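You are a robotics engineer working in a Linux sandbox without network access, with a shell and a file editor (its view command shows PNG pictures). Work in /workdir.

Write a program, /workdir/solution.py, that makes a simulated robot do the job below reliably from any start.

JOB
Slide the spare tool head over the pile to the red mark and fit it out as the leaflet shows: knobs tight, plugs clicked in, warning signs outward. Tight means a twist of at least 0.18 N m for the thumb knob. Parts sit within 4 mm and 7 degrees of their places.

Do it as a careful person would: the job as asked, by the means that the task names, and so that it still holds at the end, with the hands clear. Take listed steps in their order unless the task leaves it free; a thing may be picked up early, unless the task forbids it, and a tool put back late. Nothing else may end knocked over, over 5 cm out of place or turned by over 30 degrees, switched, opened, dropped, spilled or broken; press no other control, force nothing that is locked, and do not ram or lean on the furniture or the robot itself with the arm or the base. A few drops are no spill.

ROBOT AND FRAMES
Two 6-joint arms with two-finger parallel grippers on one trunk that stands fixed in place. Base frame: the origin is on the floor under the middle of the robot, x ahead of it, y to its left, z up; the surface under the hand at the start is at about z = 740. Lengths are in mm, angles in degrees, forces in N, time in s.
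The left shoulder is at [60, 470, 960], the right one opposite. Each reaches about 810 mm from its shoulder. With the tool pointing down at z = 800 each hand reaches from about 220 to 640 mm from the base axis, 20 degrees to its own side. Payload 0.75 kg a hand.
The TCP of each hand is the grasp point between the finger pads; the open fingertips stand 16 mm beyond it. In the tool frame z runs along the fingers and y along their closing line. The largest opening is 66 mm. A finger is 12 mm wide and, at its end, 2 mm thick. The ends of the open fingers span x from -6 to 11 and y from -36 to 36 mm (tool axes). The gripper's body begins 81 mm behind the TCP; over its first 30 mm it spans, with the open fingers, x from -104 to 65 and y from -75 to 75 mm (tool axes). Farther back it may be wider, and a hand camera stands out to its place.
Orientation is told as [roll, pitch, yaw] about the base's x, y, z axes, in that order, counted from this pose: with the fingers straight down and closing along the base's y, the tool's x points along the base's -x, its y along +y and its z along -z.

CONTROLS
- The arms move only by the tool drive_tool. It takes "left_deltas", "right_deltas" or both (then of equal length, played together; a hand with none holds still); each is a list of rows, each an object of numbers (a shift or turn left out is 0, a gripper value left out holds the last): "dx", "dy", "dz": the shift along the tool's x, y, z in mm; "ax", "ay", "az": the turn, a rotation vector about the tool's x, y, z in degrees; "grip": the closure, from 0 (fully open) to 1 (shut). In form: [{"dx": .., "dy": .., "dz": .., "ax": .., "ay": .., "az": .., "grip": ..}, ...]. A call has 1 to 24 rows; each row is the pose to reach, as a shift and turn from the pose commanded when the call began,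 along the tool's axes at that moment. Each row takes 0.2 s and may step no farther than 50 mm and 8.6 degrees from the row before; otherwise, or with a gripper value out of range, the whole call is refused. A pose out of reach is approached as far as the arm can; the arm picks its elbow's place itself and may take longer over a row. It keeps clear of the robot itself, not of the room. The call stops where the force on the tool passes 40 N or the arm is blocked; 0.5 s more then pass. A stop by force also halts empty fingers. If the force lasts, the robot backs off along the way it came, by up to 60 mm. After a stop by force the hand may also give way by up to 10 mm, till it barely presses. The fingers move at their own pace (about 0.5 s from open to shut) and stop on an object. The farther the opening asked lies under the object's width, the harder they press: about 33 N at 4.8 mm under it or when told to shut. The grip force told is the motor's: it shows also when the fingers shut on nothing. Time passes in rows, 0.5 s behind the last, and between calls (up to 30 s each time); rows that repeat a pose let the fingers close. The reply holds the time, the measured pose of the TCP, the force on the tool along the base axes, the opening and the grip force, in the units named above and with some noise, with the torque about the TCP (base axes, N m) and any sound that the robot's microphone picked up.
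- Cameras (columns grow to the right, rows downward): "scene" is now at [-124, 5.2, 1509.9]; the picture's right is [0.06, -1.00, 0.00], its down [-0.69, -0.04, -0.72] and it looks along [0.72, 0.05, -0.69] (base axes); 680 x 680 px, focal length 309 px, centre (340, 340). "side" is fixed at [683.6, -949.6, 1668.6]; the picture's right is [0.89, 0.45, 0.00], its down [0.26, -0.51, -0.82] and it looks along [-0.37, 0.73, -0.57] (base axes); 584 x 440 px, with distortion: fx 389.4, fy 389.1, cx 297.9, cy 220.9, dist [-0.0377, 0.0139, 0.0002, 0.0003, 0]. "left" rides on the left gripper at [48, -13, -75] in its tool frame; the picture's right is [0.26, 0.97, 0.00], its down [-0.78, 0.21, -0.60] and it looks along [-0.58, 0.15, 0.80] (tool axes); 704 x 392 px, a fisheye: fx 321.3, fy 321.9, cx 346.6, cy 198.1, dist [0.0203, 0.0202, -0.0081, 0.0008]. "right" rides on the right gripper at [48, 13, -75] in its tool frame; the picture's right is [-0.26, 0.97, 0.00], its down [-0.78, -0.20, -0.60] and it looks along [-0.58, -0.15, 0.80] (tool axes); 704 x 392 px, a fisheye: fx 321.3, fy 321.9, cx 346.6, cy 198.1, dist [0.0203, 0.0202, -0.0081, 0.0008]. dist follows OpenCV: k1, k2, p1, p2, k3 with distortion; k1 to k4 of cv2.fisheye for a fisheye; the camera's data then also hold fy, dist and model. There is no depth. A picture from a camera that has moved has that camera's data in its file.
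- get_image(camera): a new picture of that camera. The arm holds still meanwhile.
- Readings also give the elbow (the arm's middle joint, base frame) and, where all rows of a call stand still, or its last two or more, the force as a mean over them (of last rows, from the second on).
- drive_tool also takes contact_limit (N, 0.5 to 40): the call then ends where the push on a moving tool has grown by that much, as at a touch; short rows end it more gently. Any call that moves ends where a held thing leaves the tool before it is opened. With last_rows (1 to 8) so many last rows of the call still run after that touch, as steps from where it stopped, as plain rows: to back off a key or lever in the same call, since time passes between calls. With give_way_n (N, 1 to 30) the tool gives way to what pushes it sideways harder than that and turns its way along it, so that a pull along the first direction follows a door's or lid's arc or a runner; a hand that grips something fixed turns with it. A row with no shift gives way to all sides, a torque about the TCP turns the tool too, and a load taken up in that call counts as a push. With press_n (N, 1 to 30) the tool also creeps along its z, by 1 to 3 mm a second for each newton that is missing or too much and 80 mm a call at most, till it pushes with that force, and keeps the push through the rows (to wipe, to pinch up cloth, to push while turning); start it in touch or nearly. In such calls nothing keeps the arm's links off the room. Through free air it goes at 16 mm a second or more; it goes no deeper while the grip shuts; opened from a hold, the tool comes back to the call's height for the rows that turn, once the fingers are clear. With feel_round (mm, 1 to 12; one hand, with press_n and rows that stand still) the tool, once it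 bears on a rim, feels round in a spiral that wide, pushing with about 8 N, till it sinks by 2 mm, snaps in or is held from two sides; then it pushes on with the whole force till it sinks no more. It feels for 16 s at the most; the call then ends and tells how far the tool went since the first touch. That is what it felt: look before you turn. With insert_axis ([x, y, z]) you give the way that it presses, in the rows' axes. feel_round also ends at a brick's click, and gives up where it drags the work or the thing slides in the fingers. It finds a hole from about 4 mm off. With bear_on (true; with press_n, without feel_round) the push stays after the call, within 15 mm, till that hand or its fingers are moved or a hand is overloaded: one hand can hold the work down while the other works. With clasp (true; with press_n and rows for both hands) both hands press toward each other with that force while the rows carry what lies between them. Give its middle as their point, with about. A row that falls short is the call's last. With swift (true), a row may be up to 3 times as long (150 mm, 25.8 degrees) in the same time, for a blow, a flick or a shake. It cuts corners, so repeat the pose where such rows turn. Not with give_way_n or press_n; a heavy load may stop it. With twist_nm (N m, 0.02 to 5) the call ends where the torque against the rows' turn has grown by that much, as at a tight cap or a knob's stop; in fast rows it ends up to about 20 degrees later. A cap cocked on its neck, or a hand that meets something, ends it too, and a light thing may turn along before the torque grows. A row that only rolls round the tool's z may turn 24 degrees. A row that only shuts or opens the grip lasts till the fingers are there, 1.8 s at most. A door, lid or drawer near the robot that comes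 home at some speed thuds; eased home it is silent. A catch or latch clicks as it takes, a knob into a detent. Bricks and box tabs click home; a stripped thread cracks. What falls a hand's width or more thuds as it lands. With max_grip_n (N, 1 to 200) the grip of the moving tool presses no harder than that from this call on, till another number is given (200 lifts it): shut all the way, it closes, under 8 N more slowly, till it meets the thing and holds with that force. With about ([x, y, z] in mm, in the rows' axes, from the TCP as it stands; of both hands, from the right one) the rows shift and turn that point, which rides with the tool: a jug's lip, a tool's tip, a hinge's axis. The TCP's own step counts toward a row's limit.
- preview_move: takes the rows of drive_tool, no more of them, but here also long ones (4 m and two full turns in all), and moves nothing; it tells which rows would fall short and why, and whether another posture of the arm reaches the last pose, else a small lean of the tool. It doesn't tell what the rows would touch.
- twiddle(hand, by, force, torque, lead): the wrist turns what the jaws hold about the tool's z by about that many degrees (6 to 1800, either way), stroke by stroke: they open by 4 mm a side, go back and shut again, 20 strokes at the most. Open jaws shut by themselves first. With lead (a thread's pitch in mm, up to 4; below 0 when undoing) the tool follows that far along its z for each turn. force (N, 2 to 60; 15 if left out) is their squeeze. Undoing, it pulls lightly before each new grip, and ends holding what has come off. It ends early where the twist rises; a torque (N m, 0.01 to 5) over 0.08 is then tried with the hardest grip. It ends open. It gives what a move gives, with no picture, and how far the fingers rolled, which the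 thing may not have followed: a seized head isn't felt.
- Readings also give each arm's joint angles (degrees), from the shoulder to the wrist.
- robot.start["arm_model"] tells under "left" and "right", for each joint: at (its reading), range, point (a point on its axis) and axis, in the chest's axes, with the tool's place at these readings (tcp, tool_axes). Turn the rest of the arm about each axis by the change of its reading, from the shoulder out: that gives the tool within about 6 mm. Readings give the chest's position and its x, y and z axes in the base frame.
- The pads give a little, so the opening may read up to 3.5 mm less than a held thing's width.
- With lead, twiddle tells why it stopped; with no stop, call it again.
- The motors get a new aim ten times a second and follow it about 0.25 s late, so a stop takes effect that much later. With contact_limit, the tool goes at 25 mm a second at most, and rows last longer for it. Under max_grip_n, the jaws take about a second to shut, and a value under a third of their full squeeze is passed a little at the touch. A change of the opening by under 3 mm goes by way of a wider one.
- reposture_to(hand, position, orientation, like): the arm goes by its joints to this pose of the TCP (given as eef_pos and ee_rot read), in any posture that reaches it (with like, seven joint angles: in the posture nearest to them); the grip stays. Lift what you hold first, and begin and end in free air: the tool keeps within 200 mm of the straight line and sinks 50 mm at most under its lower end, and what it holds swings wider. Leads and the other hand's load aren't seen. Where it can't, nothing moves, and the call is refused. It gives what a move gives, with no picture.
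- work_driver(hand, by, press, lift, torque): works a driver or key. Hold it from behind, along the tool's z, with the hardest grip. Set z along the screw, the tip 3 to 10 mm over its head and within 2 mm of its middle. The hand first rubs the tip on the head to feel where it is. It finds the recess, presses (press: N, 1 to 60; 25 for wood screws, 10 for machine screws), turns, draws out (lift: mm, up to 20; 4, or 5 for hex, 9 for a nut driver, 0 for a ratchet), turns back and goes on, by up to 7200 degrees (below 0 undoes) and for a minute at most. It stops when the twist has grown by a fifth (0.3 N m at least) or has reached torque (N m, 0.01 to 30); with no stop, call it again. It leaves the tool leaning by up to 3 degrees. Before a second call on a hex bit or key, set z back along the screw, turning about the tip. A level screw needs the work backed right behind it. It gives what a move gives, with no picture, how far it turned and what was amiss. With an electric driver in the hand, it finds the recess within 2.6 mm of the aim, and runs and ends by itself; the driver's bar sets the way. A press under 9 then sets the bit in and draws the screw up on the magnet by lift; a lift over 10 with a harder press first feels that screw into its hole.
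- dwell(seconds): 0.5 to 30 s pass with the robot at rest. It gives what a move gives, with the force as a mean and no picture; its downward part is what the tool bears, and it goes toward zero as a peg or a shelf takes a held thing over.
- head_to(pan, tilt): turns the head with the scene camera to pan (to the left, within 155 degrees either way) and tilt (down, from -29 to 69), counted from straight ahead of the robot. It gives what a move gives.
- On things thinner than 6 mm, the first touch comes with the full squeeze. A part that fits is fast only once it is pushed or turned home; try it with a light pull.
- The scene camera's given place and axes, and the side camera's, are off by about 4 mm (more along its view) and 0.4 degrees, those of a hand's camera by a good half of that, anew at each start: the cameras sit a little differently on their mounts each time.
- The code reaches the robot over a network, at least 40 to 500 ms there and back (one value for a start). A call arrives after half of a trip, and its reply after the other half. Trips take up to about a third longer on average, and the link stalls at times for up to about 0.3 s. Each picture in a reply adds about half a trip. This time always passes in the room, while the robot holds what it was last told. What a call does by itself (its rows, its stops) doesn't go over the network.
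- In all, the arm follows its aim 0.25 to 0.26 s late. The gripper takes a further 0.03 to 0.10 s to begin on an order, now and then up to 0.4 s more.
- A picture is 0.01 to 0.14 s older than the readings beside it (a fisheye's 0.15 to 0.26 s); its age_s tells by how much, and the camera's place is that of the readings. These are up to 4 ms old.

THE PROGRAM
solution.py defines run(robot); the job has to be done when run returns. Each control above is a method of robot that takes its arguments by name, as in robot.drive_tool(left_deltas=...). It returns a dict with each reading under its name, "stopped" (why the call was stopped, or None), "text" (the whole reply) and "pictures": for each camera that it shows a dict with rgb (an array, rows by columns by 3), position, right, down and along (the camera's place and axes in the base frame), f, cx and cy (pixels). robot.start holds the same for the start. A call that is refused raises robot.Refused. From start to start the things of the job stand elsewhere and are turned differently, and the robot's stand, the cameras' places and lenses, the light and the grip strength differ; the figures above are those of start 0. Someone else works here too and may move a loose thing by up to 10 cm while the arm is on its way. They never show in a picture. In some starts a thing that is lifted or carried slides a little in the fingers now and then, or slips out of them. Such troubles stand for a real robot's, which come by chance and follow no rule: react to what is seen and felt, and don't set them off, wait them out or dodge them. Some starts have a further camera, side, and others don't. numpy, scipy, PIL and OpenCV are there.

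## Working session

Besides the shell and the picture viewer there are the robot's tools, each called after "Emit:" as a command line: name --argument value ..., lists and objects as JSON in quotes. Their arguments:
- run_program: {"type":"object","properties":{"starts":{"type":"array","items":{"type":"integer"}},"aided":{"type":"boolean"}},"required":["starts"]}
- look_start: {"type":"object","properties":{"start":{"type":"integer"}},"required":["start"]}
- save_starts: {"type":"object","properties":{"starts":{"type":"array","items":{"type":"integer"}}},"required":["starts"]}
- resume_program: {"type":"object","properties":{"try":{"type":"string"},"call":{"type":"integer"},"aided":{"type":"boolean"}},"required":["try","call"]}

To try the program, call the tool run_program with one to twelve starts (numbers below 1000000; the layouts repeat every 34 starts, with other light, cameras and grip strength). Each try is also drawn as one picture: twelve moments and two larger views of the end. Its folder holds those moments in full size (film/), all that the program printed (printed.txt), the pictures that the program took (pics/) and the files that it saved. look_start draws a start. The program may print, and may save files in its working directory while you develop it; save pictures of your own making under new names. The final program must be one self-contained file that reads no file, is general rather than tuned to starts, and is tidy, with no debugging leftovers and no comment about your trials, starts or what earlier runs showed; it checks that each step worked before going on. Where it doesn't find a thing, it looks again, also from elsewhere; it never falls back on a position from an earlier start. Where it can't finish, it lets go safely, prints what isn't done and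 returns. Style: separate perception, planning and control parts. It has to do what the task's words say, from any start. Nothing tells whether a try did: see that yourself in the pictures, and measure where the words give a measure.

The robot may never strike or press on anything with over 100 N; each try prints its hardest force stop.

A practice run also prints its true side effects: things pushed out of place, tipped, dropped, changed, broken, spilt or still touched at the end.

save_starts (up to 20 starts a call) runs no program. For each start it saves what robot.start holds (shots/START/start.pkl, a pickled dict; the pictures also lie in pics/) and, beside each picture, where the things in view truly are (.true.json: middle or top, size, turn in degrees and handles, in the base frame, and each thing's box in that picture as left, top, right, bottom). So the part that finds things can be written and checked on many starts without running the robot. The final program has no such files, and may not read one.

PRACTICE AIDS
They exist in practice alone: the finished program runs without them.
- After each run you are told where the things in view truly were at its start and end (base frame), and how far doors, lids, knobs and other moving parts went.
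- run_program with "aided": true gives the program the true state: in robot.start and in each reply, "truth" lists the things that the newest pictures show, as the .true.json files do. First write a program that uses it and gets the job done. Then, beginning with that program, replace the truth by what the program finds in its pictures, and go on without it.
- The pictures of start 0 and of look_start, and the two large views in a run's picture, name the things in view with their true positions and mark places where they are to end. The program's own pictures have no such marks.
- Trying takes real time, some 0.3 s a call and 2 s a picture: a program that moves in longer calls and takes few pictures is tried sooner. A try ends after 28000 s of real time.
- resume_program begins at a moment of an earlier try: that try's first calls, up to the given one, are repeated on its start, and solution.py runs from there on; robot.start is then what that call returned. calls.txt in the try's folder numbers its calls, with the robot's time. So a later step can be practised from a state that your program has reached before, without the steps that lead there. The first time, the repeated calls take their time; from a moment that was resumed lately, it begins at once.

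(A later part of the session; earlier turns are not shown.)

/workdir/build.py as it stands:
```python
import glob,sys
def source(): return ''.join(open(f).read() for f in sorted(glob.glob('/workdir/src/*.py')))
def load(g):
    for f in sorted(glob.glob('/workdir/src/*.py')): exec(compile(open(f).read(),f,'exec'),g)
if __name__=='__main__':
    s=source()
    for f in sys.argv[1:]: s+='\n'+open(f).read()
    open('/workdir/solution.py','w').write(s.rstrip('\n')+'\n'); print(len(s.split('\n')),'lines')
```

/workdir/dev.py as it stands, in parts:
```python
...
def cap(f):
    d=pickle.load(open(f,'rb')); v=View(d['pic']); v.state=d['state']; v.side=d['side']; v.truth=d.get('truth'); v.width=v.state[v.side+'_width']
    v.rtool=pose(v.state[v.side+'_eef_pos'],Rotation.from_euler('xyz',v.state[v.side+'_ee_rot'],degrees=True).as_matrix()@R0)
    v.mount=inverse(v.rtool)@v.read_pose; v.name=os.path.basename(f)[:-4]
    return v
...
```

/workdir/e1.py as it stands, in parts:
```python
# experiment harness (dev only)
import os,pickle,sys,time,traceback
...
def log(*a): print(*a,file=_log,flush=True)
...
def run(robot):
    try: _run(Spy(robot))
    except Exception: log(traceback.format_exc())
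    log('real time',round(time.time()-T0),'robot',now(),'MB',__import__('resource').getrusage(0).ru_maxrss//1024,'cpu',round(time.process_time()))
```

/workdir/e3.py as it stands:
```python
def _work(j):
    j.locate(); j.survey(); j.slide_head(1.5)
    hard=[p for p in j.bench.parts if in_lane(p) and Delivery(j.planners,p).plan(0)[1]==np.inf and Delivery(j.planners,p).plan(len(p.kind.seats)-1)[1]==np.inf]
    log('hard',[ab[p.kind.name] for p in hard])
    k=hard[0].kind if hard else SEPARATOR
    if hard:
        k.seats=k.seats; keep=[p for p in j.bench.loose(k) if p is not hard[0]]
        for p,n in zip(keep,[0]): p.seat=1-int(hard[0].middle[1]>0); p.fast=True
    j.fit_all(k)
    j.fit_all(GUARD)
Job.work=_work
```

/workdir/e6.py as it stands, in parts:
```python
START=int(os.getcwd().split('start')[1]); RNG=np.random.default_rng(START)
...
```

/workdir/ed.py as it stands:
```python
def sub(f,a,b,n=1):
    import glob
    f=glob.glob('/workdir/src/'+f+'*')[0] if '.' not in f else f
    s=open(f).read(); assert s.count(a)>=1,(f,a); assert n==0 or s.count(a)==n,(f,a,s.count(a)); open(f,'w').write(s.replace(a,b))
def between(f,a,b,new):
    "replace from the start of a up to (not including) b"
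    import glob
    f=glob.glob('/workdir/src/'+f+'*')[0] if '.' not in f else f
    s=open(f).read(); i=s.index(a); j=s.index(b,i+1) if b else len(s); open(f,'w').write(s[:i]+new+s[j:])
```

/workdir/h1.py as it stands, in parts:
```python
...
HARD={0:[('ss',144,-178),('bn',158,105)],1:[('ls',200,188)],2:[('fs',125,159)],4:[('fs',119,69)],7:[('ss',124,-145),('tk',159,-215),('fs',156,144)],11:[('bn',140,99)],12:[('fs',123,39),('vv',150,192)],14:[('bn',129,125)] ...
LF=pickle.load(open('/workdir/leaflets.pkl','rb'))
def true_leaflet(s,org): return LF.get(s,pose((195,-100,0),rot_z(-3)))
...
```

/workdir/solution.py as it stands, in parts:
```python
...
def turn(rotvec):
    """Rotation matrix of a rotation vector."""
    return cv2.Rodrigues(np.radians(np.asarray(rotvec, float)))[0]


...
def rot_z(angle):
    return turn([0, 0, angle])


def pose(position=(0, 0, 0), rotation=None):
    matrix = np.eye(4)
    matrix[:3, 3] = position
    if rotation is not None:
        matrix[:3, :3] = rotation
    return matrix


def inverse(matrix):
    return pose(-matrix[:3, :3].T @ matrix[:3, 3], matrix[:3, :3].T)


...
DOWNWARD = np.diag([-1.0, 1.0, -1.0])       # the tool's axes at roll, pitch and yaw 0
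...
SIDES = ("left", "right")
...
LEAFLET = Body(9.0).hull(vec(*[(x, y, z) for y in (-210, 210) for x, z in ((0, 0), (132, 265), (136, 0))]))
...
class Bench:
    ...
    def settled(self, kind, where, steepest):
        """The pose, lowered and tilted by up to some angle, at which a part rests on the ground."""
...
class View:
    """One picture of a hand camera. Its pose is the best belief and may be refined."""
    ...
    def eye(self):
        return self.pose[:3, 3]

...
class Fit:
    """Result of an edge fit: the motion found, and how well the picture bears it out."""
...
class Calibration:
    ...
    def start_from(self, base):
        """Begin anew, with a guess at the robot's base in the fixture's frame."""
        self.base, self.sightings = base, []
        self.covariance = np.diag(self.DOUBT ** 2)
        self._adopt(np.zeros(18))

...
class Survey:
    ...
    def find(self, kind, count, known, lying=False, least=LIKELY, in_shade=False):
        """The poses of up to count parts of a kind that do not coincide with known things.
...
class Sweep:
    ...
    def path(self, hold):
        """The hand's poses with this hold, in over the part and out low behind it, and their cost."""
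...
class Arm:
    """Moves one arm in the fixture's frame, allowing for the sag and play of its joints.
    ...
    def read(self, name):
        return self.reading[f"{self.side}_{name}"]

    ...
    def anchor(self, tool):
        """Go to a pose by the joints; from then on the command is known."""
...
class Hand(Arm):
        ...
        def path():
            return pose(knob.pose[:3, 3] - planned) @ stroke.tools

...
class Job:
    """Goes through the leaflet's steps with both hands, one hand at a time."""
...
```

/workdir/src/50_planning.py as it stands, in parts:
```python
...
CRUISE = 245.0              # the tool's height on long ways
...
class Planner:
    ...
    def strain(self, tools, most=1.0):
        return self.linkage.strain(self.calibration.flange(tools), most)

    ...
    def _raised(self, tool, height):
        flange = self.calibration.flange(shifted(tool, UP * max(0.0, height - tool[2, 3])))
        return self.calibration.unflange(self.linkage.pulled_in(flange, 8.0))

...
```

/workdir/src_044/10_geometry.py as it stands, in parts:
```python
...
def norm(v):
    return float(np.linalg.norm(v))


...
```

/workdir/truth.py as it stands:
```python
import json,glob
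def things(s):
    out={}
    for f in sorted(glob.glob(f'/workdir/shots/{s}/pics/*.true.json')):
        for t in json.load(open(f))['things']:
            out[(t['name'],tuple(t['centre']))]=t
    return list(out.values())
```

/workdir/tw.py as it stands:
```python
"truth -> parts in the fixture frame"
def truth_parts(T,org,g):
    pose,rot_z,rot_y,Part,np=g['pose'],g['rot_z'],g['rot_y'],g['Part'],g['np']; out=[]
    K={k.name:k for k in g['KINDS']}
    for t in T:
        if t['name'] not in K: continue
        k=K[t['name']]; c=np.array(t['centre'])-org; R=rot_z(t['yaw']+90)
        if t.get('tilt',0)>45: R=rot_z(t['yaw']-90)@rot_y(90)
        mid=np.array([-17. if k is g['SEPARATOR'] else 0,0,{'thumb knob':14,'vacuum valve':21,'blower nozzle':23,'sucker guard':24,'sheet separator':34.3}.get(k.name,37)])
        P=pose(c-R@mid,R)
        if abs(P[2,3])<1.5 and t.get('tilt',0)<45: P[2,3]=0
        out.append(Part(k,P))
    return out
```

Emit:
run_program --starts '[10,13,15,18,5,12]' --aided true

```text
start 10: the program ran to its end; ended at 7 s after 4 calls; force stops 0; side effects: none; picture: runs/045_start10/film.png
truly, at the start (base frame, mm): lifting sucker middle [322.0, 340.0, 777.0], turned 90.0 degrees; forwarding sucker middle [534.0, 221.0, 777.0], turned 113.0 degrees; sheet separator middle [514.0, -511.0, 774.0], turned 38.0 degrees; rear guide middle [495.0, -290.0, 777.0], turned -90.0 degrees; lifting sucker middle [332.0, 148.0, 777.0], turned -138.0 degrees; forwarding sucker middle [455.0, 494.0, 777.0], turned 134.0 degrees; sheet separator middle [333.0, -161.0, 774.0], turned -176.0 degrees; rear guide middle [495.0, -380.0, 777.0], turned -90.0 degrees; sucker guard middle [565.0, -335.0, 764.0], turned -90.0 degrees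; blower nozzle middle [291.0, 268.0, 763.0], turned -2.0 degrees; thumb knob middle [640.0, -373.0, 754.0], turned -20.0 degrees; blower nozzle middle [391.0, 182.0, 763.0], turned -4.0 degrees; thumb knob middle [396.0, -297.0, 754.0], turned 36.0 degrees; vacuum valve middle [330.0, -21.0, 761.0], turned -146.0 degrees; spare tool head middle [489.0, 21.0, 836.0], slid to 0.0 (shut 0.0, open 40.0)
truly, at the end (base frame, mm): lifting sucker middle [322.0, 340.0, 777.0], turned 90.0 degrees; forwarding sucker middle [534.0, 221.0, 777.0], turned 113.0 degrees; sheet separator middle [514.0, -511.0, 774.0], turned 38.0 degrees; rear guide middle [495.0, -290.0, 777.0], turned -90.0 degrees; lifting sucker middle [332.0, 148.0, 777.0], turned -138.0 degrees; forwarding sucker middle [455.0, 494.0, 777.0], turned 134.0 degrees; sheet separator middle [333.0, -161.0, 774.0], turned -176.0 degrees; rear guide middle [495.0, -380.0, 777.0], turned -90.0 degrees; sucker guard middle [565.0, -335.0, 764.0], turned -90.0 degrees; blower nozzle middle [291.0, 268.0, 763.0], turned -2.0 degrees; thumb knob middle [640.0, -373.0, 754.0], turned -20.0 degrees; blower nozzle middle [391.0, 182.0, 763.0], turned -4.0 degrees; thumb knob middle [396.0, -297.0, 754.0], turned 36.0 degrees; vacuum valve middle [330.0, -21.0, 761.0], turned -146.0 degrees; spare tool head middle [489.0, 21.0, 836.0], slid to 0.0 (shut 0.0, open 40.0)
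truly, parts that move: spare tool head slides from 0 (shut) to 40 (open) mm: 0 at the start, 0 to 0 on the way, 0 at the end

start 13: the program ran to its end; ended at 8 s after 6 calls; force stops 0; side effects: none; picture: runs/045_start13/film.png
truly, at the start (base frame, mm): lifting sucker middle [293.0, 377.0, 777.0], turned -53.0 degrees; forwarding sucker middle [395.0, 427.0, 777.0], turned 111.0 degrees; sheet separator middle [339.0, -30.0, 774.0], turned -162.0 degrees; rear guide middle [495.0, -340.0, 777.0], turned -90.0 degrees; lifting sucker middle [555.0, 176.0, 777.0], turned -51.0 degrees; forwarding sucker middle [351.0, 156.0, 777.0], turned 172.0 degrees; sheet separator middle [355.0, -292.0, 774.0], turned -175.0 degrees; rear guide middle [495.0, -430.0, 777.0], turned -90.0 degrees; sucker guard middle [565.0, -385.0, 764.0], turned -90.0 degrees; blower nozzle middle [331.0, 61.0, 763.0], turned 52.0 degrees; thumb knob middle [326.0, -423.0, 754.0], turned 65.0 degrees; blower nozzle middle [352.0, 102.0, 763.0], turned 162.0 degrees; thumb knob middle [341.0, -549.0, 754.0], turned 169.0 degrees; vacuum valve middle [608.0, 186.0, 761.0], turned -127.0 degrees; spare tool head middle [489.0, -29.0, 836.0], slid to 0.0 (shut 0.0, open 40.0)
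truly, at the end (base frame, mm): lifting sucker middle [293.0, 377.0, 777.0], turned -53.0 degrees; forwarding sucker middle [395.0, 427.0, 777.0], turned 111.0 degrees; sheet separator middle [339.0, -30.0, 774.0], turned -162.0 degrees; rear guide middle [495.0, -340.0, 777.0], turned -90.0 degrees; lifting sucker middle [555.0, 176.0, 777.0], turned -51.0 degrees; forwarding sucker middle [351.0, 156.0, 777.0], turned 172.0 degrees; sheet separator middle [355.0, -292.0, 774.0], turned -175.0 degrees; rear guide middle [495.0, -430.0, 777.0], turned -90.0 degrees; sucker guard middle [565.0, -385.0, 764.0], turned -90.0 degrees; blower nozzle middle [331.0, 61.0, 763.0], turned 52.0 degrees; thumb knob middle [326.0, -423.0, 754.0], turned 65.0 degrees; blower nozzle middle [352.0, 102.0, 763.0], turned 162.0 degrees; thumb knob middle [341.0, -549.0, 754.0], turned 169.0 degrees; vacuum valve middle [608.0, 186.0, 761.0], turned -127.0 degrees; spare tool head middle [489.0, -29.0, 836.0], slid to 0.0 (shut 0.0, open 40.0)
truly, parts that move: spare tool head slides from 0 (shut) to 40 (open) mm: 0 at the start, 0 to 0 on the way, 0 at the end

start 15: the program ran to its end; ended at 7 s after 6 calls; force stops 0; side effects: none; picture: runs/045_start15/film.png
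truly, at the start (base frame, mm): lifting sucker middle [628.0, 290.0, 777.0], turned -18.0 degrees; forwarding sucker middle [305.0, 275.0, 777.0], turned 115.0 degrees; sheet separator middle [347.0, -92.0, 774.0], turned 155.0 degrees; rear guide middle [495.0, -390.0, 777.0], turned -90.0 degrees; lifting sucker middle [489.0, 124.0, 777.0], turned -51.0 degrees; forwarding sucker middle [313.0, -21.0, 777.0], turned -160.0 degrees; sheet separator middle [605.0, -334.0, 774.0], turned -135.0 degrees; rear guide middle [495.0, -480.0, 777.0], turned -90.0 degrees; sucker guard middle [565.0, -435.0, 764.0], turned -90.0 degrees; blower nozzle middle [307.0, 77.0, 763.0], turned -71.0 degrees; thumb knob middle [353.0, -541.0, 754.0], turned -180.0 degrees; blower nozzle middle [385.0, 386.0, 763.0], turned 94.0 degrees; thumb knob middle [333.0, -252.0, 754.0], turned -44.0 degrees; vacuum valve middle [319.0, 117.0, 761.0], turned -10.0 degrees; spare tool head middle [489.0, -79.0, 836.0], slid to 0.0 (shut 0.0, open 40.0)
truly, at the end (base frame, mm): lifting sucker middle [628.0, 290.0, 777.0], turned -18.0 degrees; forwarding sucker middle [305.0, 275.0, 777.0], turned 115.0 degrees; sheet separator middle [347.0, -92.0, 774.0], turned 155.0 degrees; rear guide middle [495.0, -390.0, 777.0], turned -90.0 degrees; lifting sucker middle [489.0, 124.0, 777.0], turned -51.0 degrees; forwarding sucker middle [313.0, -21.0, 777.0], turned -160.0 degrees; sheet separator middle [605.0, -334.0, 774.0], turned -135.0 degrees; rear guide middle [495.0, -480.0, 777.0], turned -90.0 degrees; sucker guard middle [565.0, -435.0, 764.0], turned -90.0 degrees; blower nozzle middle [307.0, 77.0, 763.0], turned -71.0 degrees; thumb knob middle [353.0, -541.0, 754.0], turned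 -180.0 degrees; blower nozzle middle [385.0, 386.0, 763.0], turned 94.0 degrees; thumb knob middle [333.0, -252.0, 754.0], turned -44.0 degrees; vacuum valve middle [319.0, 117.0, 761.0], turned -10.0 degrees; spare tool head middle [489.0, -79.0, 836.0], slid to 0.0 (shut 0.0, open 40.0)
truly, parts that move: spare tool head slides from 0 (shut) to 40 (open) mm: 0 at the start, 0 to 0 on the way, 0 at the end

start 18: the program ran to its end; ended at 7 s after 4 calls; force stops 0; side effects: none; picture: runs/045_start18/film.png
truly, at the start (base frame, mm): lifting sucker middle [418.0, 214.0, 777.0], turned -82.0 degrees; forwarding sucker middle [708.0, 284.0, 777.0], turned 103.0 degrees; sheet separator middle [356.0, -193.0, 774.0], turned 100.0 degrees; rear guide middle [495.0, -290.0, 777.0], turned -90.0 degrees; lifting sucker middle [543.0, 525.0, 777.0], turned 133.0 degrees; forwarding sucker middle [311.0, 329.0, 777.0], turned 104.0 degrees; sheet separator middle [323.0, -45.0, 774.0], turned -151.0 degrees; rear guide middle [495.0, -380.0, 777.0], turned -90.0 degrees; sucker guard middle [565.0, -335.0, 764.0], turned -90.0 degrees; blower nozzle middle [316.0, 48.0, 763.0], turned -108.0 degrees; thumb knob middle [396.0, -285.0, 754.0], turned 180.0 degrees; blower nozzle middle [282.0, 386.0, 763.0], turned -151.0 degrees; thumb knob middle [312.0, -249.0, 754.0], turned -26.0 degrees; vacuum valve middle [293.0, 155.0, 761.0], turned 78.0 degrees; spare tool head middle [489.0, 21.0, 836.0], slid to 0.0 (shut 0.0, open 40.0); leaflet middle [725.0, -84.0, 873.0], turned -89.0 degrees
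truly, at the end (base frame, mm): lifting sucker middle [418.0, 214.0, 777.0], turned -82.0 degrees; forwarding sucker middle [708.0, 284.0, 777.0], turned 103.0 degrees; sheet separator middle [356.0, -193.0, 774.0], turned 100.0 degrees; rear guide middle [495.0, -290.0, 777.0], turned -90.0 degrees; lifting sucker middle [543.0, 525.0, 777.0], turned 133.0 degrees; forwarding sucker middle [311.0, 329.0, 777.0], turned 104.0 degrees; sheet separator middle [323.0, -45.0, 774.0], turned -151.0 degrees; rear guide middle [495.0, -380.0, 777.0], turned -90.0 degrees; blower nozzle middle [316.0, 48.0, 763.0], turned -108.0 degrees; thumb knob middle [396.0, -285.0, 754.0], turned 180.0 degrees; blower nozzle middle [282.0, 386.0, 763.0], turned -151.0 degrees; thumb knob middle [312.0, -249.0, 754.0], turned -26.0 degrees; vacuum valve middle [293.0, 155.0, 761.0], turned 78.0 degrees; spare tool head middle [489.0, 21.0, 836.0], slid to 0.0 (shut 0.0, open 40.0)
truly, parts that move: spare tool head slides from 0 (shut) to 40 (open) mm: 0 at the start, 0 to 0 on the way, 0 at the end

start 5: the program ran to its end; ended at 7 s after 4 calls; force stops 0; side effects: none; picture: runs/045_start5/film.png
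truly, at the start (base frame, mm): lifting sucker middle [299.0, 357.0, 777.0], turned 145.0 degrees; forwarding sucker middle [498.0, 494.0, 777.0], turned 68.0 degrees; sheet separator middle [299.0, -279.0, 774.0], turned 179.0 degrees; rear guide middle [495.0, -240.0, 777.0], turned -90.0 degrees; lifting sucker middle [418.0, 281.0, 777.0], turned 129.0 degrees; forwarding sucker middle [345.0, 112.0, 777.0], turned 133.0 degrees; sheet separator middle [414.0, -366.0, 774.0], turned 106.0 degrees; rear guide middle [495.0, -330.0, 777.0], turned -90.0 degrees; sucker guard middle [565.0, -285.0, 764.0], turned -90.0 degrees; blower nozzle middle [353.0, 314.0, 766.0], turned -137.0 degrees; thumb knob middle [361.0, 9.0, 754.0], turned 88.0 degrees; blower nozzle middle [308.0, 0.0, 763.0], turned -47.0 degrees; thumb knob middle [342.0, -57.0, 754.0], turned 171.0 degrees; vacuum valve middle [695.0, 489.0, 761.0], turned 121.0 degrees; spare tool head middle [489.0, 71.0, 836.0], slid to 0.0 (shut 0.0, open 40.0)
truly, at the end (base frame, mm): lifting sucker middle [299.0, 357.0, 777.0], turned 145.0 degrees; forwarding sucker middle [498.0, 494.0, 777.0], turned 68.0 degrees; sheet separator middle [299.0, -279.0, 774.0], turned 179.0 degrees; rear guide middle [495.0, -240.0, 777.0], turned -90.0 degrees; lifting sucker middle [418.0, 281.0, 777.0], turned 129.0 degrees; forwarding sucker middle [345.0, 112.0, 777.0], turned 133.0 degrees; sheet separator middle [414.0, -366.0, 774.0], turned 106.0 degrees; rear guide middle [495.0, -330.0, 777.0], turned -90.0 degrees; sucker guard middle [565.0, -285.0, 764.0], turned -90.0 degrees; blower nozzle middle [353.0, 314.0, 766.0], turned -137.0 degrees; thumb knob middle [361.0, 9.0, 754.0], turned 88.0 degrees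; blower nozzle middle [308.0, 0.0, 763.0], turned -47.0 degrees; thumb knob middle [342.0, -57.0, 754.0], turned 171.0 degrees; vacuum valve middle [695.0, 489.0, 761.0], turned 121.0 degrees; spare tool head middle [489.0, 71.0, 836.0], slid to 0.0 (shut 0.0, open 40.0)
truly, parts that move: spare tool head slides from 0 (shut) to 40 (open) mm: 0 at the start, 0 to 0 on the way, 0 at the end

start 12: the program ran to its end; ended at 7 s after 4 calls; force stops 0; side effects: none; picture: runs/045_start12/film.png
truly, at the start (base frame, mm): lifting sucker middle [407.0, 382.0, 777.0], turned 27.0 degrees; forwarding sucker middle [713.0, 109.0, 777.0], turned 45.0 degrees; rear guide middle [595.0, -240.0, 777.0], turned -90.0 degrees; lifting sucker middle [532.0, 486.0, 777.0], turned -18.0 degrees; forwarding sucker middle [387.0, -25.0, 777.0], turned -13.0 degrees; sheet separator middle [413.0, -278.0, 774.0], turned -61.0 degrees; rear guide middle [595.0, -330.0, 777.0], turned -90.0 degrees; sucker guard middle [665.0, -285.0, 764.0], turned -90.0 degrees; blower nozzle middle [450.0, 524.0, 763.0], turned -61.0 degrees; thumb knob middle [449.0, -440.0, 754.0], turned 36.0 degrees; blower nozzle middle [421.0, 298.0, 763.0], turned -128.0 degrees; thumb knob middle [430.0, -110.0, 754.0], turned -173.0 degrees; vacuum valve middle [740.0, 262.0, 761.0], turned -15.0 degrees; spare tool head middle [589.0, 71.0, 836.0], slid to 0.0 (shut 0.0, open 40.0)
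truly, at the end (base frame, mm): lifting sucker middle [407.0, 382.0, 777.0], turned 27.0 degrees; forwarding sucker middle [713.0, 109.0, 777.0], turned 45.0 degrees; sheet separator middle [657.0, -468.0, 774.0], turned -137.0 degrees; rear guide middle [595.0, -240.0, 777.0], turned -90.0 degrees; lifting sucker middle [532.0, 486.0, 777.0], turned -18.0 degrees; forwarding sucker middle [387.0, -25.0, 777.0], turned -13.0 degrees; sheet separator middle [413.0, -278.0, 774.0], turned -61.0 degrees; blower nozzle middle [450.0, 524.0, 763.0], turned -61.0 degrees; thumb knob middle [449.0, -440.0, 754.0], turned 36.0 degrees; blower nozzle middle [421.0, 298.0, 763.0], turned -128.0 degrees; thumb knob middle [430.0, -110.0, 754.0], turned -173.0 degrees; vacuum valve middle [740.0, 262.0, 761.0], turned -15.0 degrees; spare tool head middle [589.0, 71.0, 836.0], slid to 0.0 (shut 0.0, open 40.0)
truly, parts that move: spare tool head slides from 0 (shut) to 40 (open) mm: 0 at the start, 0 to 0 on the way, 0 at the end
```

```bash
cd /workdir && tail -12 runs/045_start10/log.txt
```

```text
    r=f(*a,**k)
  File "solution.py", line 2735, in calibrate
    hand.go(tool)
    ~~~~~~~^^^^^^
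  File "solution.py", line 2324, in go
    route = self.planner.route(self.tool, goal, self.width, [*self.bench.things(self.part), *obstacles], load)
  File "solution.py", line 1541, in route
    ways += [[back, self._raised(back, CRUISE), self._raised(goal, CRUISE)]] * (self.strain(back) < np.inf)
            ~~~~~~~~~~~~~~~~~~~~~~~~~~~~~~~~~~~~~~~~~~~~~~~~~~~~~~~~~~~~~~~~~^~~~~~~~~~~~~~~~~~~~~~~~~~~~~~
TypeError: can't multiply sequence by non-int of type 'numpy.bool'

real time 9 robot 6.6 MB 132 cpu 1
```

```bash
cd /workdir && python - <<'E'
from ed import *
sub('50','''            ways += [[back, self._raised(back, CRUISE), self._raised(goal, CRUISE)]] * (self.strain(back) < np.inf)
''','''            if self.strain(back) < np.inf:
                ways.append([back, self._raised(back, CRUISE), self._raised(goal, CRUISE)])
''')
E
ls shots | head -40 | tr '\n' ' '; sed -n 1,45p src/40_camera.py | head -42; sed -n 174,182p src/40_camera.py; sed -n 7,35p src/42_calibration.py
```

```text
0 1 10 11 12 13 14 15 16 17 18 19 2 3 4 5 6 7 8 9 
# =============================================================================
# Perception: pictures, and fitting a body's edges to them
# =============================================================================

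class View:
    """One picture of a hand camera. Its pose is the best belief and may be refined."""

    def __init__(self, picture, width=0.0):
        self.width = width              # the hand's opening
        self.mount = np.eye(4)          # the camera in the tool's frame
        self.rgb = np.ascontiguousarray(picture["rgb"])
        self.focal = vec(picture["f"], picture["fy"])
        self.centre = vec(picture["cx"], picture["cy"])
        self.warp = np.array(picture["dist"], float)
        u, _, vt = np.linalg.svd(np.c_[picture["right"], picture["down"], picture["along"]])
        self.read_pose = pose(picture["position"], u @ vt)
        self.pose = self.read_pose.copy()
        self.tone = np.log(cv2.GaussianBlur(self.rgb.astype(np.float32), (0, 0), 0.7) + 20)
        self.size = vec(self.rgb.shape[1], self.rgb.shape[0])
        self._grain, self._light = {}, None

    @property
    def light(self):
        if self._light is None:
            self._light = (self.rgb.astype(np.float32) / 255) ** 2.2
        return self._light

    def thrift(self):
        """Free the memory of what can be worked out again."""
        self._grain, self._light = {}, None

    @property
    def eye(self):
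        return self.pose[:3, 3]

    @property
    def tool(self):
        return self.pose @ inverse(self.mount)

    def fingers(self):
        return fingers_at(self.tool, self.width)
class Fit:
    """Result of an edge fit: the motion found, and how well the picture bears it out."""

    def __init__(self, motion, support, count, covariance):
        self.motion, self.support, self.count = motion, support, count
        self.covariance = covariance
        self.spread = np.sqrt(np.diag(covariance).clip(0))


class Calibration:
    """Turns an arm's readings into true poses in the fixture's frame.

    It learns six joint offsets, the pose of the arm's stand and that of the camera's
    mount from every picture in which the fixture is seen.
    """

    DOUBT = np.r_[1, 0.6, 0.6, 3, 1.5, 2.5, 40, 40, 4, 0.5, 0.5, 4, 3, 3, 4, 0.3, 0.3, 0.3]
    SCATTER = vec(0.35, 0.35, 0.35, 0.07, 0.07, 0.07)       # what the model leaves over

    def __init__(self, linkage, mount):
        self.linkage = linkage
        self.read_mount = mount             # the camera in the tool's frame, as read
        self.seen_mount = mount             # the same, as the fingers show it
        self.start_from(np.eye(4))

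    def start_from(self, base):
        """Begin anew, with a guess at the robot's base in the fixture's frame."""
        self.base, self.sightings = base, []
        self.covariance = np.diag(self.DOUBT ** 2)
        self._adopt(np.zeros(18))

    def _adopt(self, errors):
        self.errors = errors
        self.stand = nudged(self.base, errors[6:12], apply(self.base, self.linkage.shoulder))
        self.mount = nudged(self.read_mount, errors[12:], self.read_mount[:3, 3])

    @property
    def shoulder(self):
```

```bash
cd /workdir && cat > mock.py <<'E'
"smoke test without the simulator: python mock.py START  (uses solution.py as built, vision replaced by belief)"
import sys,os,pickle,copy
S=int(sys.argv[1]); d=f'/tmp/mock_start{S}'; os.makedirs(d,exist_ok=True); src=open('/workdir/solution.py').read()
sys.path.insert(0,'/workdir'); os.chdir('/workdir')
from truth import things as _things
from tw import truth_parts as _tp
_T=_things(S); _LF=pickle.load(open('/workdir/leaflets.pkl','rb')); os.chdir(d)
i=src.find('# experiment harness'); i=i if i>0 else len(src)
exec(compile(src[:i],'/workdir/solution.py','exec'))
_good=lambda:Fit(np.eye(4),.8,150,np.eye(6)*.01)
fit_camera=lambda *a:None; head_shift=lambda *a:0
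fit_standing=lambda v,p,*a:(p.pose,_good()); fit_offered=fit_seated=fit_standing; fit_held=lambda v,k,h,s:(h,_good())
Arm.SAG=Arm.PLAY_BY_LEVER=np.zeros(6); Arm.PLAY=np.full(6,1e-3); Arm.STIFFNESS=np.full(6,1e7); Arm._learn_bias=lambda *a:None
class Mock:
    class Refused(Exception): pass
    def __init__(m):
        m.start=pickle.load(open(f'/workdir/shots/{S}/start.pkl','rb')); m.r={k:v for k,v in m.start.items() if k!='pictures'}; m.r.update(stopped=None,text='heard: snap'); m.stop={}; m.T={}; m.mount={}
        for s in SIDES:
            m.T[s]=pose(m.r[s+'_eef_pos'],Rotation.from_euler('xyz',m.r[s+'_ee_rot'],degrees=True).as_matrix()@DOWNWARD); m.mount[s]=inverse(m.T[s])@View(m.start['pictures'][s]).read_pose; m.stop[s]=0
    def reply(m,s):
        m.r[s+'_eef_pos']=m.T[s][:3,3].tolist(); m.r[s+'_ee_rot']=Rotation.from_matrix(m.T[s][:3,:3]@DOWNWARD).as_euler('xyz',degrees=True).tolist(); m.r[s+'_moment']=-.5*m.T[s][:3,2]; m.r['time_s']+=1; return dict(m.r)
    def drive_tool(m,left_deltas=None,right_deltas=None,**k):
        s='left' if left_deltas else 'right'; R=(left_deltas or right_deltas); assert len(R)<=24; r=R[-1]
        m.T[s]=m.T[s]@pose((r['dx'],r['dy'],r['dz']),turn((r['ax'],r['ay'],r['az']))); m.r[s+'_width']=max(66*(1-r['grip']),m.stop[s]*(r['grip']>.99)); return m.reply(s)
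    def reposture_to(m,hand,position,orientation,like):
        m.T[hand]=pose(position,Rotation.from_euler('xyz',orientation,degrees=True).as_matrix()@DOWNWARD); return m.reply(hand)
    def get_image(m,camera):
        P=m.T[camera]@m.mount[camera]; return dict(pictures={camera:dict(m.start['pictures'][camera],position=P[:3,3],right=P[:3,0],down=P[:3,1],along=P[:3,2])})
M=Mock()
def _pre(name,f):
    g=getattr(Hand,name)
    def h(s,*a,**k): M.stop[s.side]=f(*a); return g(s,*a,**k)
    setattr(Hand,name,h)
_pre('_grip',lambda p,t,*a:p.kind.widths[t.grasp]); _pre('_stroke',lambda *a:30); _pre('slide',lambda *a:24)
def _locate(j):
    h=[t for t in _T if t['name']=='spare tool head'][0]; org=np.array([h['centre'][0]+1,h['centre'][1]-1,740.]); j.bench.base=pose(-org)
    for H in j.hands.values(): H.calibration.start_from(np.eye(4)); H.anchor(pose(org)@H.rest); H.calibration.start_from(j.bench.base); j.busy=H
    j.bench.parts=_tp(_T,org,globals()); j.bench.leaflet=LEAFLET,_LF.get(S,pose((195,-100,0),rot_z(-3)))
def _again(j,parts):
    for p in parts: p.pose=j.bench.settled(p.kind,p.pose,0) if not p.upright else p.pose
Job.locate=_locate; Job.survey=lambda j:None; Job.search_again=_again
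exec(compile('\n'*src[:i].count('\n')+src[i:],'/workdir/solution.py','exec'))
if 'save' in globals(): save=lambda *a,**k:0
run(M)
if os.path.exists('log.txt'): os.system(r"grep '^==\|^>>>\|^  File\|Error\|^real\|^hard' log.txt | cut -c1-120")
E
python build.py e1.py e3.py e6.py && (timeout 500 python mock.py 15 2>&1 | tail -22 > a.txt & timeout 500 python mock.py 10 2>&1 | tail -20; wait; cat a.txt)
```

```text
3124 lines
Trying again: the sucker guard did not go home.
Trying again: the sucker guard did not go home.
Trying again: the sucker guard did not go home.
Trying again: the sucker guard did not go home.
Trying again: the sucker guard did not go home.
Trying again: the sucker guard did not go home.
Trying again: the sucker guard did not go home.
Trying again: the sucker guard did not go home.
Trying again: the sucker guard did not go home.
Trying again: the sucker guard did not go home.
Trying again: the sucker guard did not go home.
Trying again: the sucker guard did not go home.
Trying again: the sucker guard did not go home.
Trying again: the sucker guard did not go home.
Trying again: the sucker guard did not go home.
Trying again: the sucker guard did not go home.
Trying again: the sucker guard did not go home.
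Trying again: the sucker guard did not go home.
Trying again: the sucker guard did not go home.
Not done: 2 x sheet separator not fitted; 2 x thumb knob not fitted; 2 x lifting sucker not fitted; 2 x forwarding sucker not fitted; 1 x vacuum valve not fitted; 2 x blower nozzle not fitted; 1 x sucker guard not fitted; 2 x rear guide not fitted.
== slide right 30/40 t 2.0
== ss 0 right 1 g 255 50/-25 41/-90 cost 6.7 t 10.0
== ss 0 right 1 g 24 30/123 43/-45 cost 8.0 t 24.0
== ss 1 right 1 g 22 23/-45 50/180 cost 5.4 t 40.0
== ss 0 right 2 g 169 31/-100 60/130 cost 7.8 t 54.0
== ss 0 right 1 g 7 10/40 10/-0 cost 2.1 t 70.0
>>> Not done: 2 x thumb knob not fitted; 2 x lifting sucker not fitted; 2 x forwarding sucker not fitted; 1 x vacuum val
real time 24 robot 84.0 MB 118 cpu 25
Not done: 2 x thumb knob not fitted; 2 x lifting sucker not fitted; 2 x forwarding sucker not fitted; 1 x vacuum valve not fitted; 2 x blower nozzle not fitted; 1 x sucker guard not fitted; 2 x rear guide not fitted.
```

```bash
cd /workdir && python - <<'E'
from ed import *
sub('mock.py',"text='heard: snap'","text=''")
sub('mock.py',"def _locate(j):","_press=Arm.press\ndef _p(a,F,*x): r=_press(a,F,*x); a.clicked=bool(norm(F)); return r\nArm.press=_p\ndef _locate(j):")
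E
(timeout 500 python mock.py 12 2>&1 | tail -22 > a.txt & timeout 500 python mock.py 10 2>&1 | tail -8; wait; cat a.txt) | cut -c1-150
```

```text
== sg 0 left 1 g 166 0/-45 0/-45 cost 6.4 t 120.0
== sg 0 left 1 g 166 0/-45 0/-0 cost 7.1 t 134.0
== sg 0 left 1 g 169 0/0 0/-0 cost 7.7 t 149.0
== sg 0 right 1 g 51 51/22 30/90 cost 17.0 t 162.0
== sg 0 left 1 g 181 0/-180 43/-136 cost 17.0 t 162.0
>>> Not done: 2 x sheet separator not fitted; 2 x thumb knob not fitted; 2 x lifting sucker not fitted; 2 x forwarding s
real time 31 robot 191.0 MB 104 cpu 32
Not done: 2 x sheet separator not fitted; 2 x thumb knob not fitted; 2 x lifting sucker not fitted; 2 x forwarding sucker not fitted; 1 x vacuum valve
== slide left 50/-10 t 2.0
hard ['fs']
== vv F left 1 g 53 50/-45 50/40 cost 10.5 t 10.0
== sg F left 1 g 142 37/50 55/1 cost 38.5 t 25.0
== sg F right 1 g 23 32/84 40/76 cost 38.5 t 25.0
== sweep 0 left 1 t 46.0
== sg F left 1 g 172 47/13 0/-0 cost 21.3 t 62.0
== sg F right 1 g 50 32/72 44/-1 cost 21.3 t 62.0
== sg F left 1 g 142 held 37/50 cost 21.3 t 62.0
== fs 1 left 1 g 10 40/-15 40/-40 cost 1.3 t 94.0
== sg 0 right 1 g 53 50/16 50/90 cost 19.9 t 111.0
== sg 0 left 1 g 172 0/-0 40/57 cost 19.9 t 111.0
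>>> Not done: 2 x sheet separator not fitted; 2 x thumb knob not fitted; 2 x lifting sucker not fitted; 1 x vacuum valve
real time 58 robot 140.0 MB 249 cpu 61
Not done: 2 x sheet separator not fitted; 2 x thumb knob not fitted; 2 x lifting sucker not fitted; 1 x vacuum valve not fitted; 2 x blower nozzle not
```

Emit:
run_program --starts '[10,13,15,18,5,12]' --aided true

```text
start 10: the program ran to its end; ended at 764 s after 451 calls; force stops 0; side effects: none; picture: runs/046_start10/film.png
truly, at the start (base frame, mm): lifting sucker middle [322.0, 340.0, 777.0], turned 90.0 degrees; forwarding sucker middle [534.0, 221.0, 777.0], turned 113.0 degrees; sheet separator middle [514.0, -511.0, 774.0], turned 38.0 degrees; rear guide middle [495.0, -290.0, 777.0], turned -90.0 degrees; lifting sucker middle [332.0, 148.0, 777.0], turned -138.0 degrees; forwarding sucker middle [455.0, 494.0, 777.0], turned 134.0 degrees; sheet separator middle [333.0, -161.0, 774.0], turned -176.0 degrees; rear guide middle [495.0, -380.0, 777.0], turned -90.0 degrees; sucker guard middle [565.0, -335.0, 764.0], turned -90.0 degrees; blower nozzle middle [291.0, 268.0, 763.0], turned -2.0 degrees; thumb knob middle [640.0, -373.0, 754.0], turned -20.0 degrees; blower nozzle middle [391.0, 182.0, 763.0], turned -4.0 degrees; thumb knob middle [396.0, -297.0, 754.0], turned 36.0 degrees; vacuum valve middle [330.0, -21.0, 761.0], turned -146.0 degrees; spare tool head middle [489.0, 21.0, 836.0], slid to 0.0 (shut 0.0, open 40.0)
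truly, at the end (base frame, mm): lifting sucker middle [322.0, 340.0, 777.0], turned 90.0 degrees; forwarding sucker middle [534.0, 221.0, 777.0], turned 113.0 degrees; sheet separator middle [514.0, -511.0, 774.0], turned 38.0 degrees; rear guide middle [495.0, -290.0, 777.0], turned -90.0 degrees; lifting sucker middle [351.0, 205.0, 753.0], turned 171.0 degrees; forwarding sucker middle [455.0, 494.0, 777.0], turned 134.0 degrees; sheet separator middle [333.0, -161.0, 774.0], turned -176.0 degrees; rear guide middle [495.0, -380.0, 777.0], turned -90.0 degrees; sucker guard middle [454.0, -19.0, 864.0], turned -89.0 degrees; blower nozzle middle [291.0, 268.0, 763.0], turned -2.0 degrees; thumb knob middle [640.0, -373.0, 754.0], turned -20.0 degrees; blower nozzle middle [391.0, 182.0, 763.0], turned -4.0 degrees; thumb knob middle [396.0, -297.0, 754.0], turned 36.0 degrees; vacuum valve middle [330.0, -21.0, 761.0], turned -146.0 degrees
truly, parts that move: spare tool head slides from 0 (shut) to 40 (open) mm: 0 at the start, 0 to 40 on the way, 39.8 at the end
T the sucker guard was missed by the fingers
T the sucker guard was missed by the fingers
Trying again: the sucker guard did not go home.
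Not done: 2 x sheet separator not fitted; 2 x thumb knob not fitted; 2 x lifting sucker not fitted; 2 x forwarding sucker not fitted; 1 x vacuum valve not fitted; 2 x blower nozzle not fitted; 2 x rear guide not fitted.

start 13: the program ran to its end; ended at 590 s after 396 calls; force stops 0; side effects: none; picture: runs/046_start13/film.png
truly, at the start (base frame, mm): lifting sucker middle [293.0, 377.0, 777.0], turned -53.0 degrees; forwarding sucker middle [395.0, 427.0, 777.0], turned 111.0 degrees; sheet separator middle [339.0, -30.0, 774.0], turned -162.0 degrees; rear guide middle [495.0, -340.0, 777.0], turned -90.0 degrees; lifting sucker middle [555.0, 176.0, 777.0], turned -51.0 degrees; forwarding sucker middle [351.0, 156.0, 777.0], turned 172.0 degrees; sheet separator middle [355.0, -292.0, 774.0], turned -175.0 degrees; rear guide middle [495.0, -430.0, 777.0], turned -90.0 degrees; sucker guard middle [565.0, -385.0, 764.0], turned -90.0 degrees; blower nozzle middle [331.0, 61.0, 763.0], turned 52.0 degrees; thumb knob middle [326.0, -423.0, 754.0], turned 65.0 degrees; blower nozzle middle [352.0, 102.0, 763.0], turned 162.0 degrees; thumb knob middle [341.0, -549.0, 754.0], turned 169.0 degrees; vacuum valve middle [608.0, 186.0, 761.0], turned -127.0 degrees; spare tool head middle [489.0, -29.0, 836.0], slid to 0.0 (shut 0.0, open 40.0)
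truly, at the end (base frame, mm): lifting sucker middle [293.0, 377.0, 777.0], turned -53.0 degrees; forwarding sucker middle [395.0, 427.0, 777.0], turned 111.0 degrees; sheet separator middle [339.0, -30.0, 774.0], turned -162.0 degrees; rear guide middle [495.0, -340.0, 777.0], turned -90.0 degrees; lifting sucker middle [555.0, 176.0, 777.0], turned -51.0 degrees; forwarding sucker middle [351.0, 156.0, 777.0], turned 172.0 degrees; sheet separator middle [355.0, -292.0, 774.0], turned -175.0 degrees; rear guide middle [495.0, -430.0, 777.0], turned -90.0 degrees; sucker guard middle [453.0, -70.0, 864.0], turned -90.0 degrees; blower nozzle middle [331.0, 61.0, 763.0], turned 52.0 degrees; thumb knob middle [326.0, -423.0, 754.0], turned 65.0 degrees; blower nozzle middle [352.0, 102.0, 763.0], turned 162.0 degrees; thumb knob middle [341.0, -549.0, 754.0], turned 169.0 degrees; vacuum valve middle [608.0, 186.0, 761.0], turned -127.0 degrees
truly, parts that move: spare tool head slides from 0 (shut) to 40 (open) mm: 0 at the start, 0 to 40 on the way, 40 at the end
T the sucker guard was missed by the fingers
T the sucker guard was missed by the fingers
T the sucker guard was missed by the fingers
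Trying again: the sucker guard sits badly.
Not done: 2 x sheet separator not fitted; 2 x thumb knob not fitted; 2 x lifting sucker not fitted; 2 x forwarding sucker not fitted; 1 x vacuum valve not fitted; 2 x blower nozzle not fitted; 2 x rear guide not fitted.

start 15: the program ran to its end; ended at 378 s after 211 calls; force stops 0; side effects: none; picture: runs/046_start15/film.png
truly, at the start (base frame, mm): lifting sucker middle [628.0, 290.0, 777.0], turned -18.0 degrees; forwarding sucker middle [305.0, 275.0, 777.0], turned 115.0 degrees; sheet separator middle [347.0, -92.0, 774.0], turned 155.0 degrees; rear guide middle [495.0, -390.0, 777.0], turned -90.0 degrees; lifting sucker middle [489.0, 124.0, 777.0], turned -51.0 degrees; forwarding sucker middle [313.0, -21.0, 777.0], turned -160.0 degrees; sheet separator middle [605.0, -334.0, 774.0], turned -135.0 degrees; rear guide middle [495.0, -480.0, 777.0], turned -90.0 degrees; sucker guard middle [565.0, -435.0, 764.0], turned -90.0 degrees; blower nozzle middle [307.0, 77.0, 763.0], turned -71.0 degrees; thumb knob middle [353.0, -541.0, 754.0], turned -180.0 degrees; blower nozzle middle [385.0, 386.0, 763.0], turned 94.0 degrees; thumb knob middle [333.0, -252.0, 754.0], turned -44.0 degrees; vacuum valve middle [319.0, 117.0, 761.0], turned -10.0 degrees; spare tool head middle [489.0, -79.0, 836.0], slid to 0.0 (shut 0.0, open 40.0)
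truly, at the end (base frame, mm): lifting sucker middle [628.0, 290.0, 777.0], turned -18.0 degrees; forwarding sucker middle [305.0, 275.0, 777.0], turned 115.0 degrees; sheet separator middle [415.0, -205.0, 809.0], turned -90.0 degrees; rear guide middle [495.0, -390.0, 777.0], turned -90.0 degrees; lifting sucker middle [489.0, 124.0, 777.0], turned -51.0 degrees; forwarding sucker middle [313.0, -21.0, 777.0], turned -160.0 degrees; sheet separator middle [415.0, -33.0, 809.0], turned -90.0 degrees; rear guide middle [495.0, -480.0, 777.0], turned -90.0 degrees; sucker guard middle [565.0, -435.0, 764.0], turned -90.0 degrees; blower nozzle middle [307.0, 77.0, 763.0], turned -71.0 degrees; thumb knob middle [353.0, -541.0, 754.0], turned -180.0 degrees; blower nozzle middle [385.0, 386.0, 763.0], turned 94.0 degrees; thumb knob middle [333.0, -252.0, 754.0], turned -44.0 degrees; vacuum valve middle [319.0, 117.0, 761.0], turned -10.0 degrees
truly, parts that move: spare tool head slides from 0 (shut) to 40 (open) mm: 0 at the start, 0 to 39.5 on the way, 39.5 at the end
Not done: 2 x thumb knob not fitted; 2 x lifting sucker not fitted; 2 x forwarding sucker not fitted; 1 x vacuum valve not fitted; 2 x blower nozzle not fitted; 1 x sucker guard not fitted; 2 x rear guide not fitted.

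start 18: the program ran to its end; ended at 433 s after 214 calls; force stops 0; side effects: none; picture: runs/046_start18/film.png
truly, at the start (base frame, mm): lifting sucker middle [418.0, 214.0, 777.0], turned -82.0 degrees; forwarding sucker middle [708.0, 284.0, 777.0], turned 103.0 degrees; sheet separator middle [356.0, -193.0, 774.0], turned 100.0 degrees; rear guide middle [495.0, -290.0, 777.0], turned -90.0 degrees; lifting sucker middle [543.0, 525.0, 777.0], turned 133.0 degrees; forwarding sucker middle [311.0, 329.0, 777.0], turned 104.0 degrees; sheet separator middle [323.0, -45.0, 774.0], turned -151.0 degrees; rear guide middle [495.0, -380.0, 777.0], turned -90.0 degrees; sucker guard middle [565.0, -335.0, 764.0], turned -90.0 degrees; blower nozzle middle [316.0, 48.0, 763.0], turned -108.0 degrees; thumb knob middle [396.0, -285.0, 754.0], turned 180.0 degrees; blower nozzle middle [282.0, 386.0, 763.0], turned -151.0 degrees; thumb knob middle [312.0, -249.0, 754.0], turned -26.0 degrees; vacuum valve middle [293.0, 155.0, 761.0], turned 78.0 degrees; spare tool head middle [489.0, 21.0, 836.0], slid to 0.0 (shut 0.0, open 40.0); leaflet middle [725.0, -84.0, 873.0], turned -89.0 degrees
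truly, at the end (base frame, mm): lifting sucker middle [418.0, 214.0, 777.0], turned -82.0 degrees; forwarding sucker middle [708.0, 284.0, 777.0], turned 103.0 degrees; sheet separator middle [415.0, -106.0, 809.0], turned -90.0 degrees; rear guide middle [495.0, -290.0, 777.0], turned -90.0 degrees; lifting sucker middle [543.0, 525.0, 777.0], turned 133.0 degrees; forwarding sucker middle [311.0, 329.0, 777.0], turned 104.0 degrees; sheet separator middle [415.0, 66.0, 809.0], turned -90.0 degrees; rear guide middle [495.0, -380.0, 777.0], turned -90.0 degrees; sucker guard middle [565.0, -335.0, 764.0], turned -90.0 degrees; blower nozzle middle [316.0, 48.0, 763.0], turned -108.0 degrees; thumb knob middle [396.0, -285.0, 754.0], turned 180.0 degrees; thumb knob middle [312.0, -249.0, 754.0], turned -26.0 degrees; vacuum valve middle [293.0, 155.0, 761.0], turned 78.0 degrees
truly, parts that move: spare tool head slides from 0 (shut) to 40 (open) mm: 0 at the start, 0 to 40 on the way, 39.5 at the end
T the right hand was stopped on its way
Not done: 2 x thumb knob not fitted; 2 x lifting sucker not fitted; 2 x forwarding sucker not fitted; 1 x vacuum valve not fitted; 2 x blower nozzle not fitted; 1 x sucker guard not fitted; 2 x rear guide not fitted.

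start 5: the program ran to its end; ended at 467 s after 234 calls; force stops 0; side effects: none; picture: runs/046_start5/film.png
truly, at the start (base frame, mm): lifting sucker middle [299.0, 357.0, 777.0], turned 145.0 degrees; forwarding sucker middle [498.0, 494.0, 777.0], turned 68.0 degrees; sheet separator middle [299.0, -279.0, 774.0], turned 179.0 degrees; rear guide middle [495.0, -240.0, 777.0], turned -90.0 degrees; lifting sucker middle [418.0, 281.0, 777.0], turned 129.0 degrees; forwarding sucker middle [345.0, 112.0, 777.0], turned 133.0 degrees; sheet separator middle [414.0, -366.0, 774.0], turned 106.0 degrees; rear guide middle [495.0, -330.0, 777.0], turned -90.0 degrees; sucker guard middle [565.0, -285.0, 764.0], turned -90.0 degrees; blower nozzle middle [353.0, 314.0, 766.0], turned -137.0 degrees; thumb knob middle [361.0, 9.0, 754.0], turned 88.0 degrees; blower nozzle middle [308.0, 0.0, 763.0], turned -47.0 degrees; thumb knob middle [342.0, -57.0, 754.0], turned 171.0 degrees; vacuum valve middle [695.0, 489.0, 761.0], turned 121.0 degrees; spare tool head middle [489.0, 71.0, 836.0], slid to 0.0 (shut 0.0, open 40.0)
truly, at the end (base frame, mm): lifting sucker middle [299.0, 357.0, 777.0], turned 145.0 degrees; forwarding sucker middle [498.0, 494.0, 777.0], turned 68.0 degrees; sheet separator middle [415.0, -57.0, 809.0], turned -91.0 degrees; rear guide middle [495.0, -240.0, 777.0], turned -90.0 degrees; lifting sucker middle [418.0, 281.0, 777.0], turned 129.0 degrees; forwarding sucker middle [345.0, 112.0, 777.0], turned 133.0 degrees; sheet separator middle [415.0, 115.0, 809.0], turned -90.0 degrees; rear guide middle [495.0, -330.0, 777.0], turned -90.0 degrees; sucker guard middle [565.0, -285.0, 764.0], turned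 -90.0 degrees; blower nozzle middle [353.0, 314.0, 766.0], turned -137.0 degrees; thumb knob middle [361.0, 9.0, 754.0], turned 88.0 degrees; blower nozzle middle [308.0, 0.0, 763.0], turned -47.0 degrees; thumb knob middle [342.0, -57.0, 754.0], turned 171.0 degrees; vacuum valve middle [695.0, 489.0, 761.0], turned 121.0 degrees
truly, parts that move: spare tool head slides from 0 (shut) to 40 (open) mm: 0 at the start, 0 to 40.3 on the way, 40.2 at the end
Not done: 2 x thumb knob not fitted; 2 x lifting sucker not fitted; 2 x forwarding sucker not fitted; 1 x vacuum valve not fitted; 2 x blower nozzle not fitted; 1 x sucker guard not fitted; 2 x rear guide not fitted.

start 12: the program ran to its end; ended at 1529 s after 714 calls; force stops 0; side effects: none; picture: runs/046_start12/film.png
truly, at the start (base frame, mm): lifting sucker middle [407.0, 382.0, 777.0], turned 27.0 degrees; forwarding sucker middle [713.0, 109.0, 777.0], turned 45.0 degrees; rear guide middle [595.0, -240.0, 777.0], turned -90.0 degrees; lifting sucker middle [532.0, 486.0, 777.0], turned -18.0 degrees; forwarding sucker middle [387.0, -25.0, 777.0], turned -13.0 degrees; sheet separator middle [413.0, -278.0, 774.0], turned -61.0 degrees; rear guide middle [595.0, -330.0, 777.0], turned -90.0 degrees; sucker guard middle [665.0, -285.0, 764.0], turned -90.0 degrees; blower nozzle middle [450.0, 524.0, 763.0], turned -61.0 degrees; thumb knob middle [449.0, -440.0, 754.0], turned 36.0 degrees; blower nozzle middle [421.0, 298.0, 763.0], turned -128.0 degrees; thumb knob middle [430.0, -110.0, 754.0], turned -173.0 degrees; vacuum valve middle [740.0, 262.0, 761.0], turned -15.0 degrees; spare tool head middle [589.0, 71.0, 836.0], slid to 0.0 (shut 0.0, open 40.0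)
truly, at the end (base frame, mm): lifting sucker middle [407.0, 382.0, 777.0], turned 27.0 degrees; forwarding sucker middle [730.0, 475.0, 756.0], turned -174.0 degrees; sheet separator middle [657.0, -468.0, 774.0], turned -137.0 degrees; rear guide middle [595.0, -240.0, 777.0], turned -90.0 degrees; lifting sucker middle [532.0, 486.0, 777.0], turned -18.0 degrees; forwarding sucker middle [387.0, -25.0, 777.0], turned -13.0 degrees; sheet separator middle [413.0, -278.0, 774.0], turned -61.0 degrees; rear guide middle [595.0, -330.0, 777.0], turned -90.0 degrees; sucker guard middle [554.0, 27.0, 871.0], turned -90.0 degrees; blower nozzle middle [450.0, 524.0, 763.0], turned -61.0 degrees; thumb knob middle [449.0, -440.0, 754.0], turned 36.0 degrees; blower nozzle middle [421.0, 298.0, 763.0], turned -128.0 degrees; thumb knob middle [430.0, -110.0, 754.0], turned -173.0 degrees; vacuum valve middle [439.0, 117.0, 761.0], turned 75.0 degrees
truly, parts that move: spare tool head slides from 0 (shut) to 40 (open) mm: 0 at the start, 0 to 40 on the way, 40 at the end
Trying again: the sucker guard is not where it was.
Trying again: the sucker guard slipped out of the left hand.
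Trying again: the forwarding sucker slipped out of the left hand.
Trying again: the sucker guard was missed by the fingers.
Not done: 2 x sheet separator not fitted; 2 x thumb knob not fitted; 2 x lifting sucker not fitted; 1 x forwarding sucker not fitted; 1 x vacuum valve not fitted; 2 x blower nozzle not fitted; 2 x rear guide not fitted.
```

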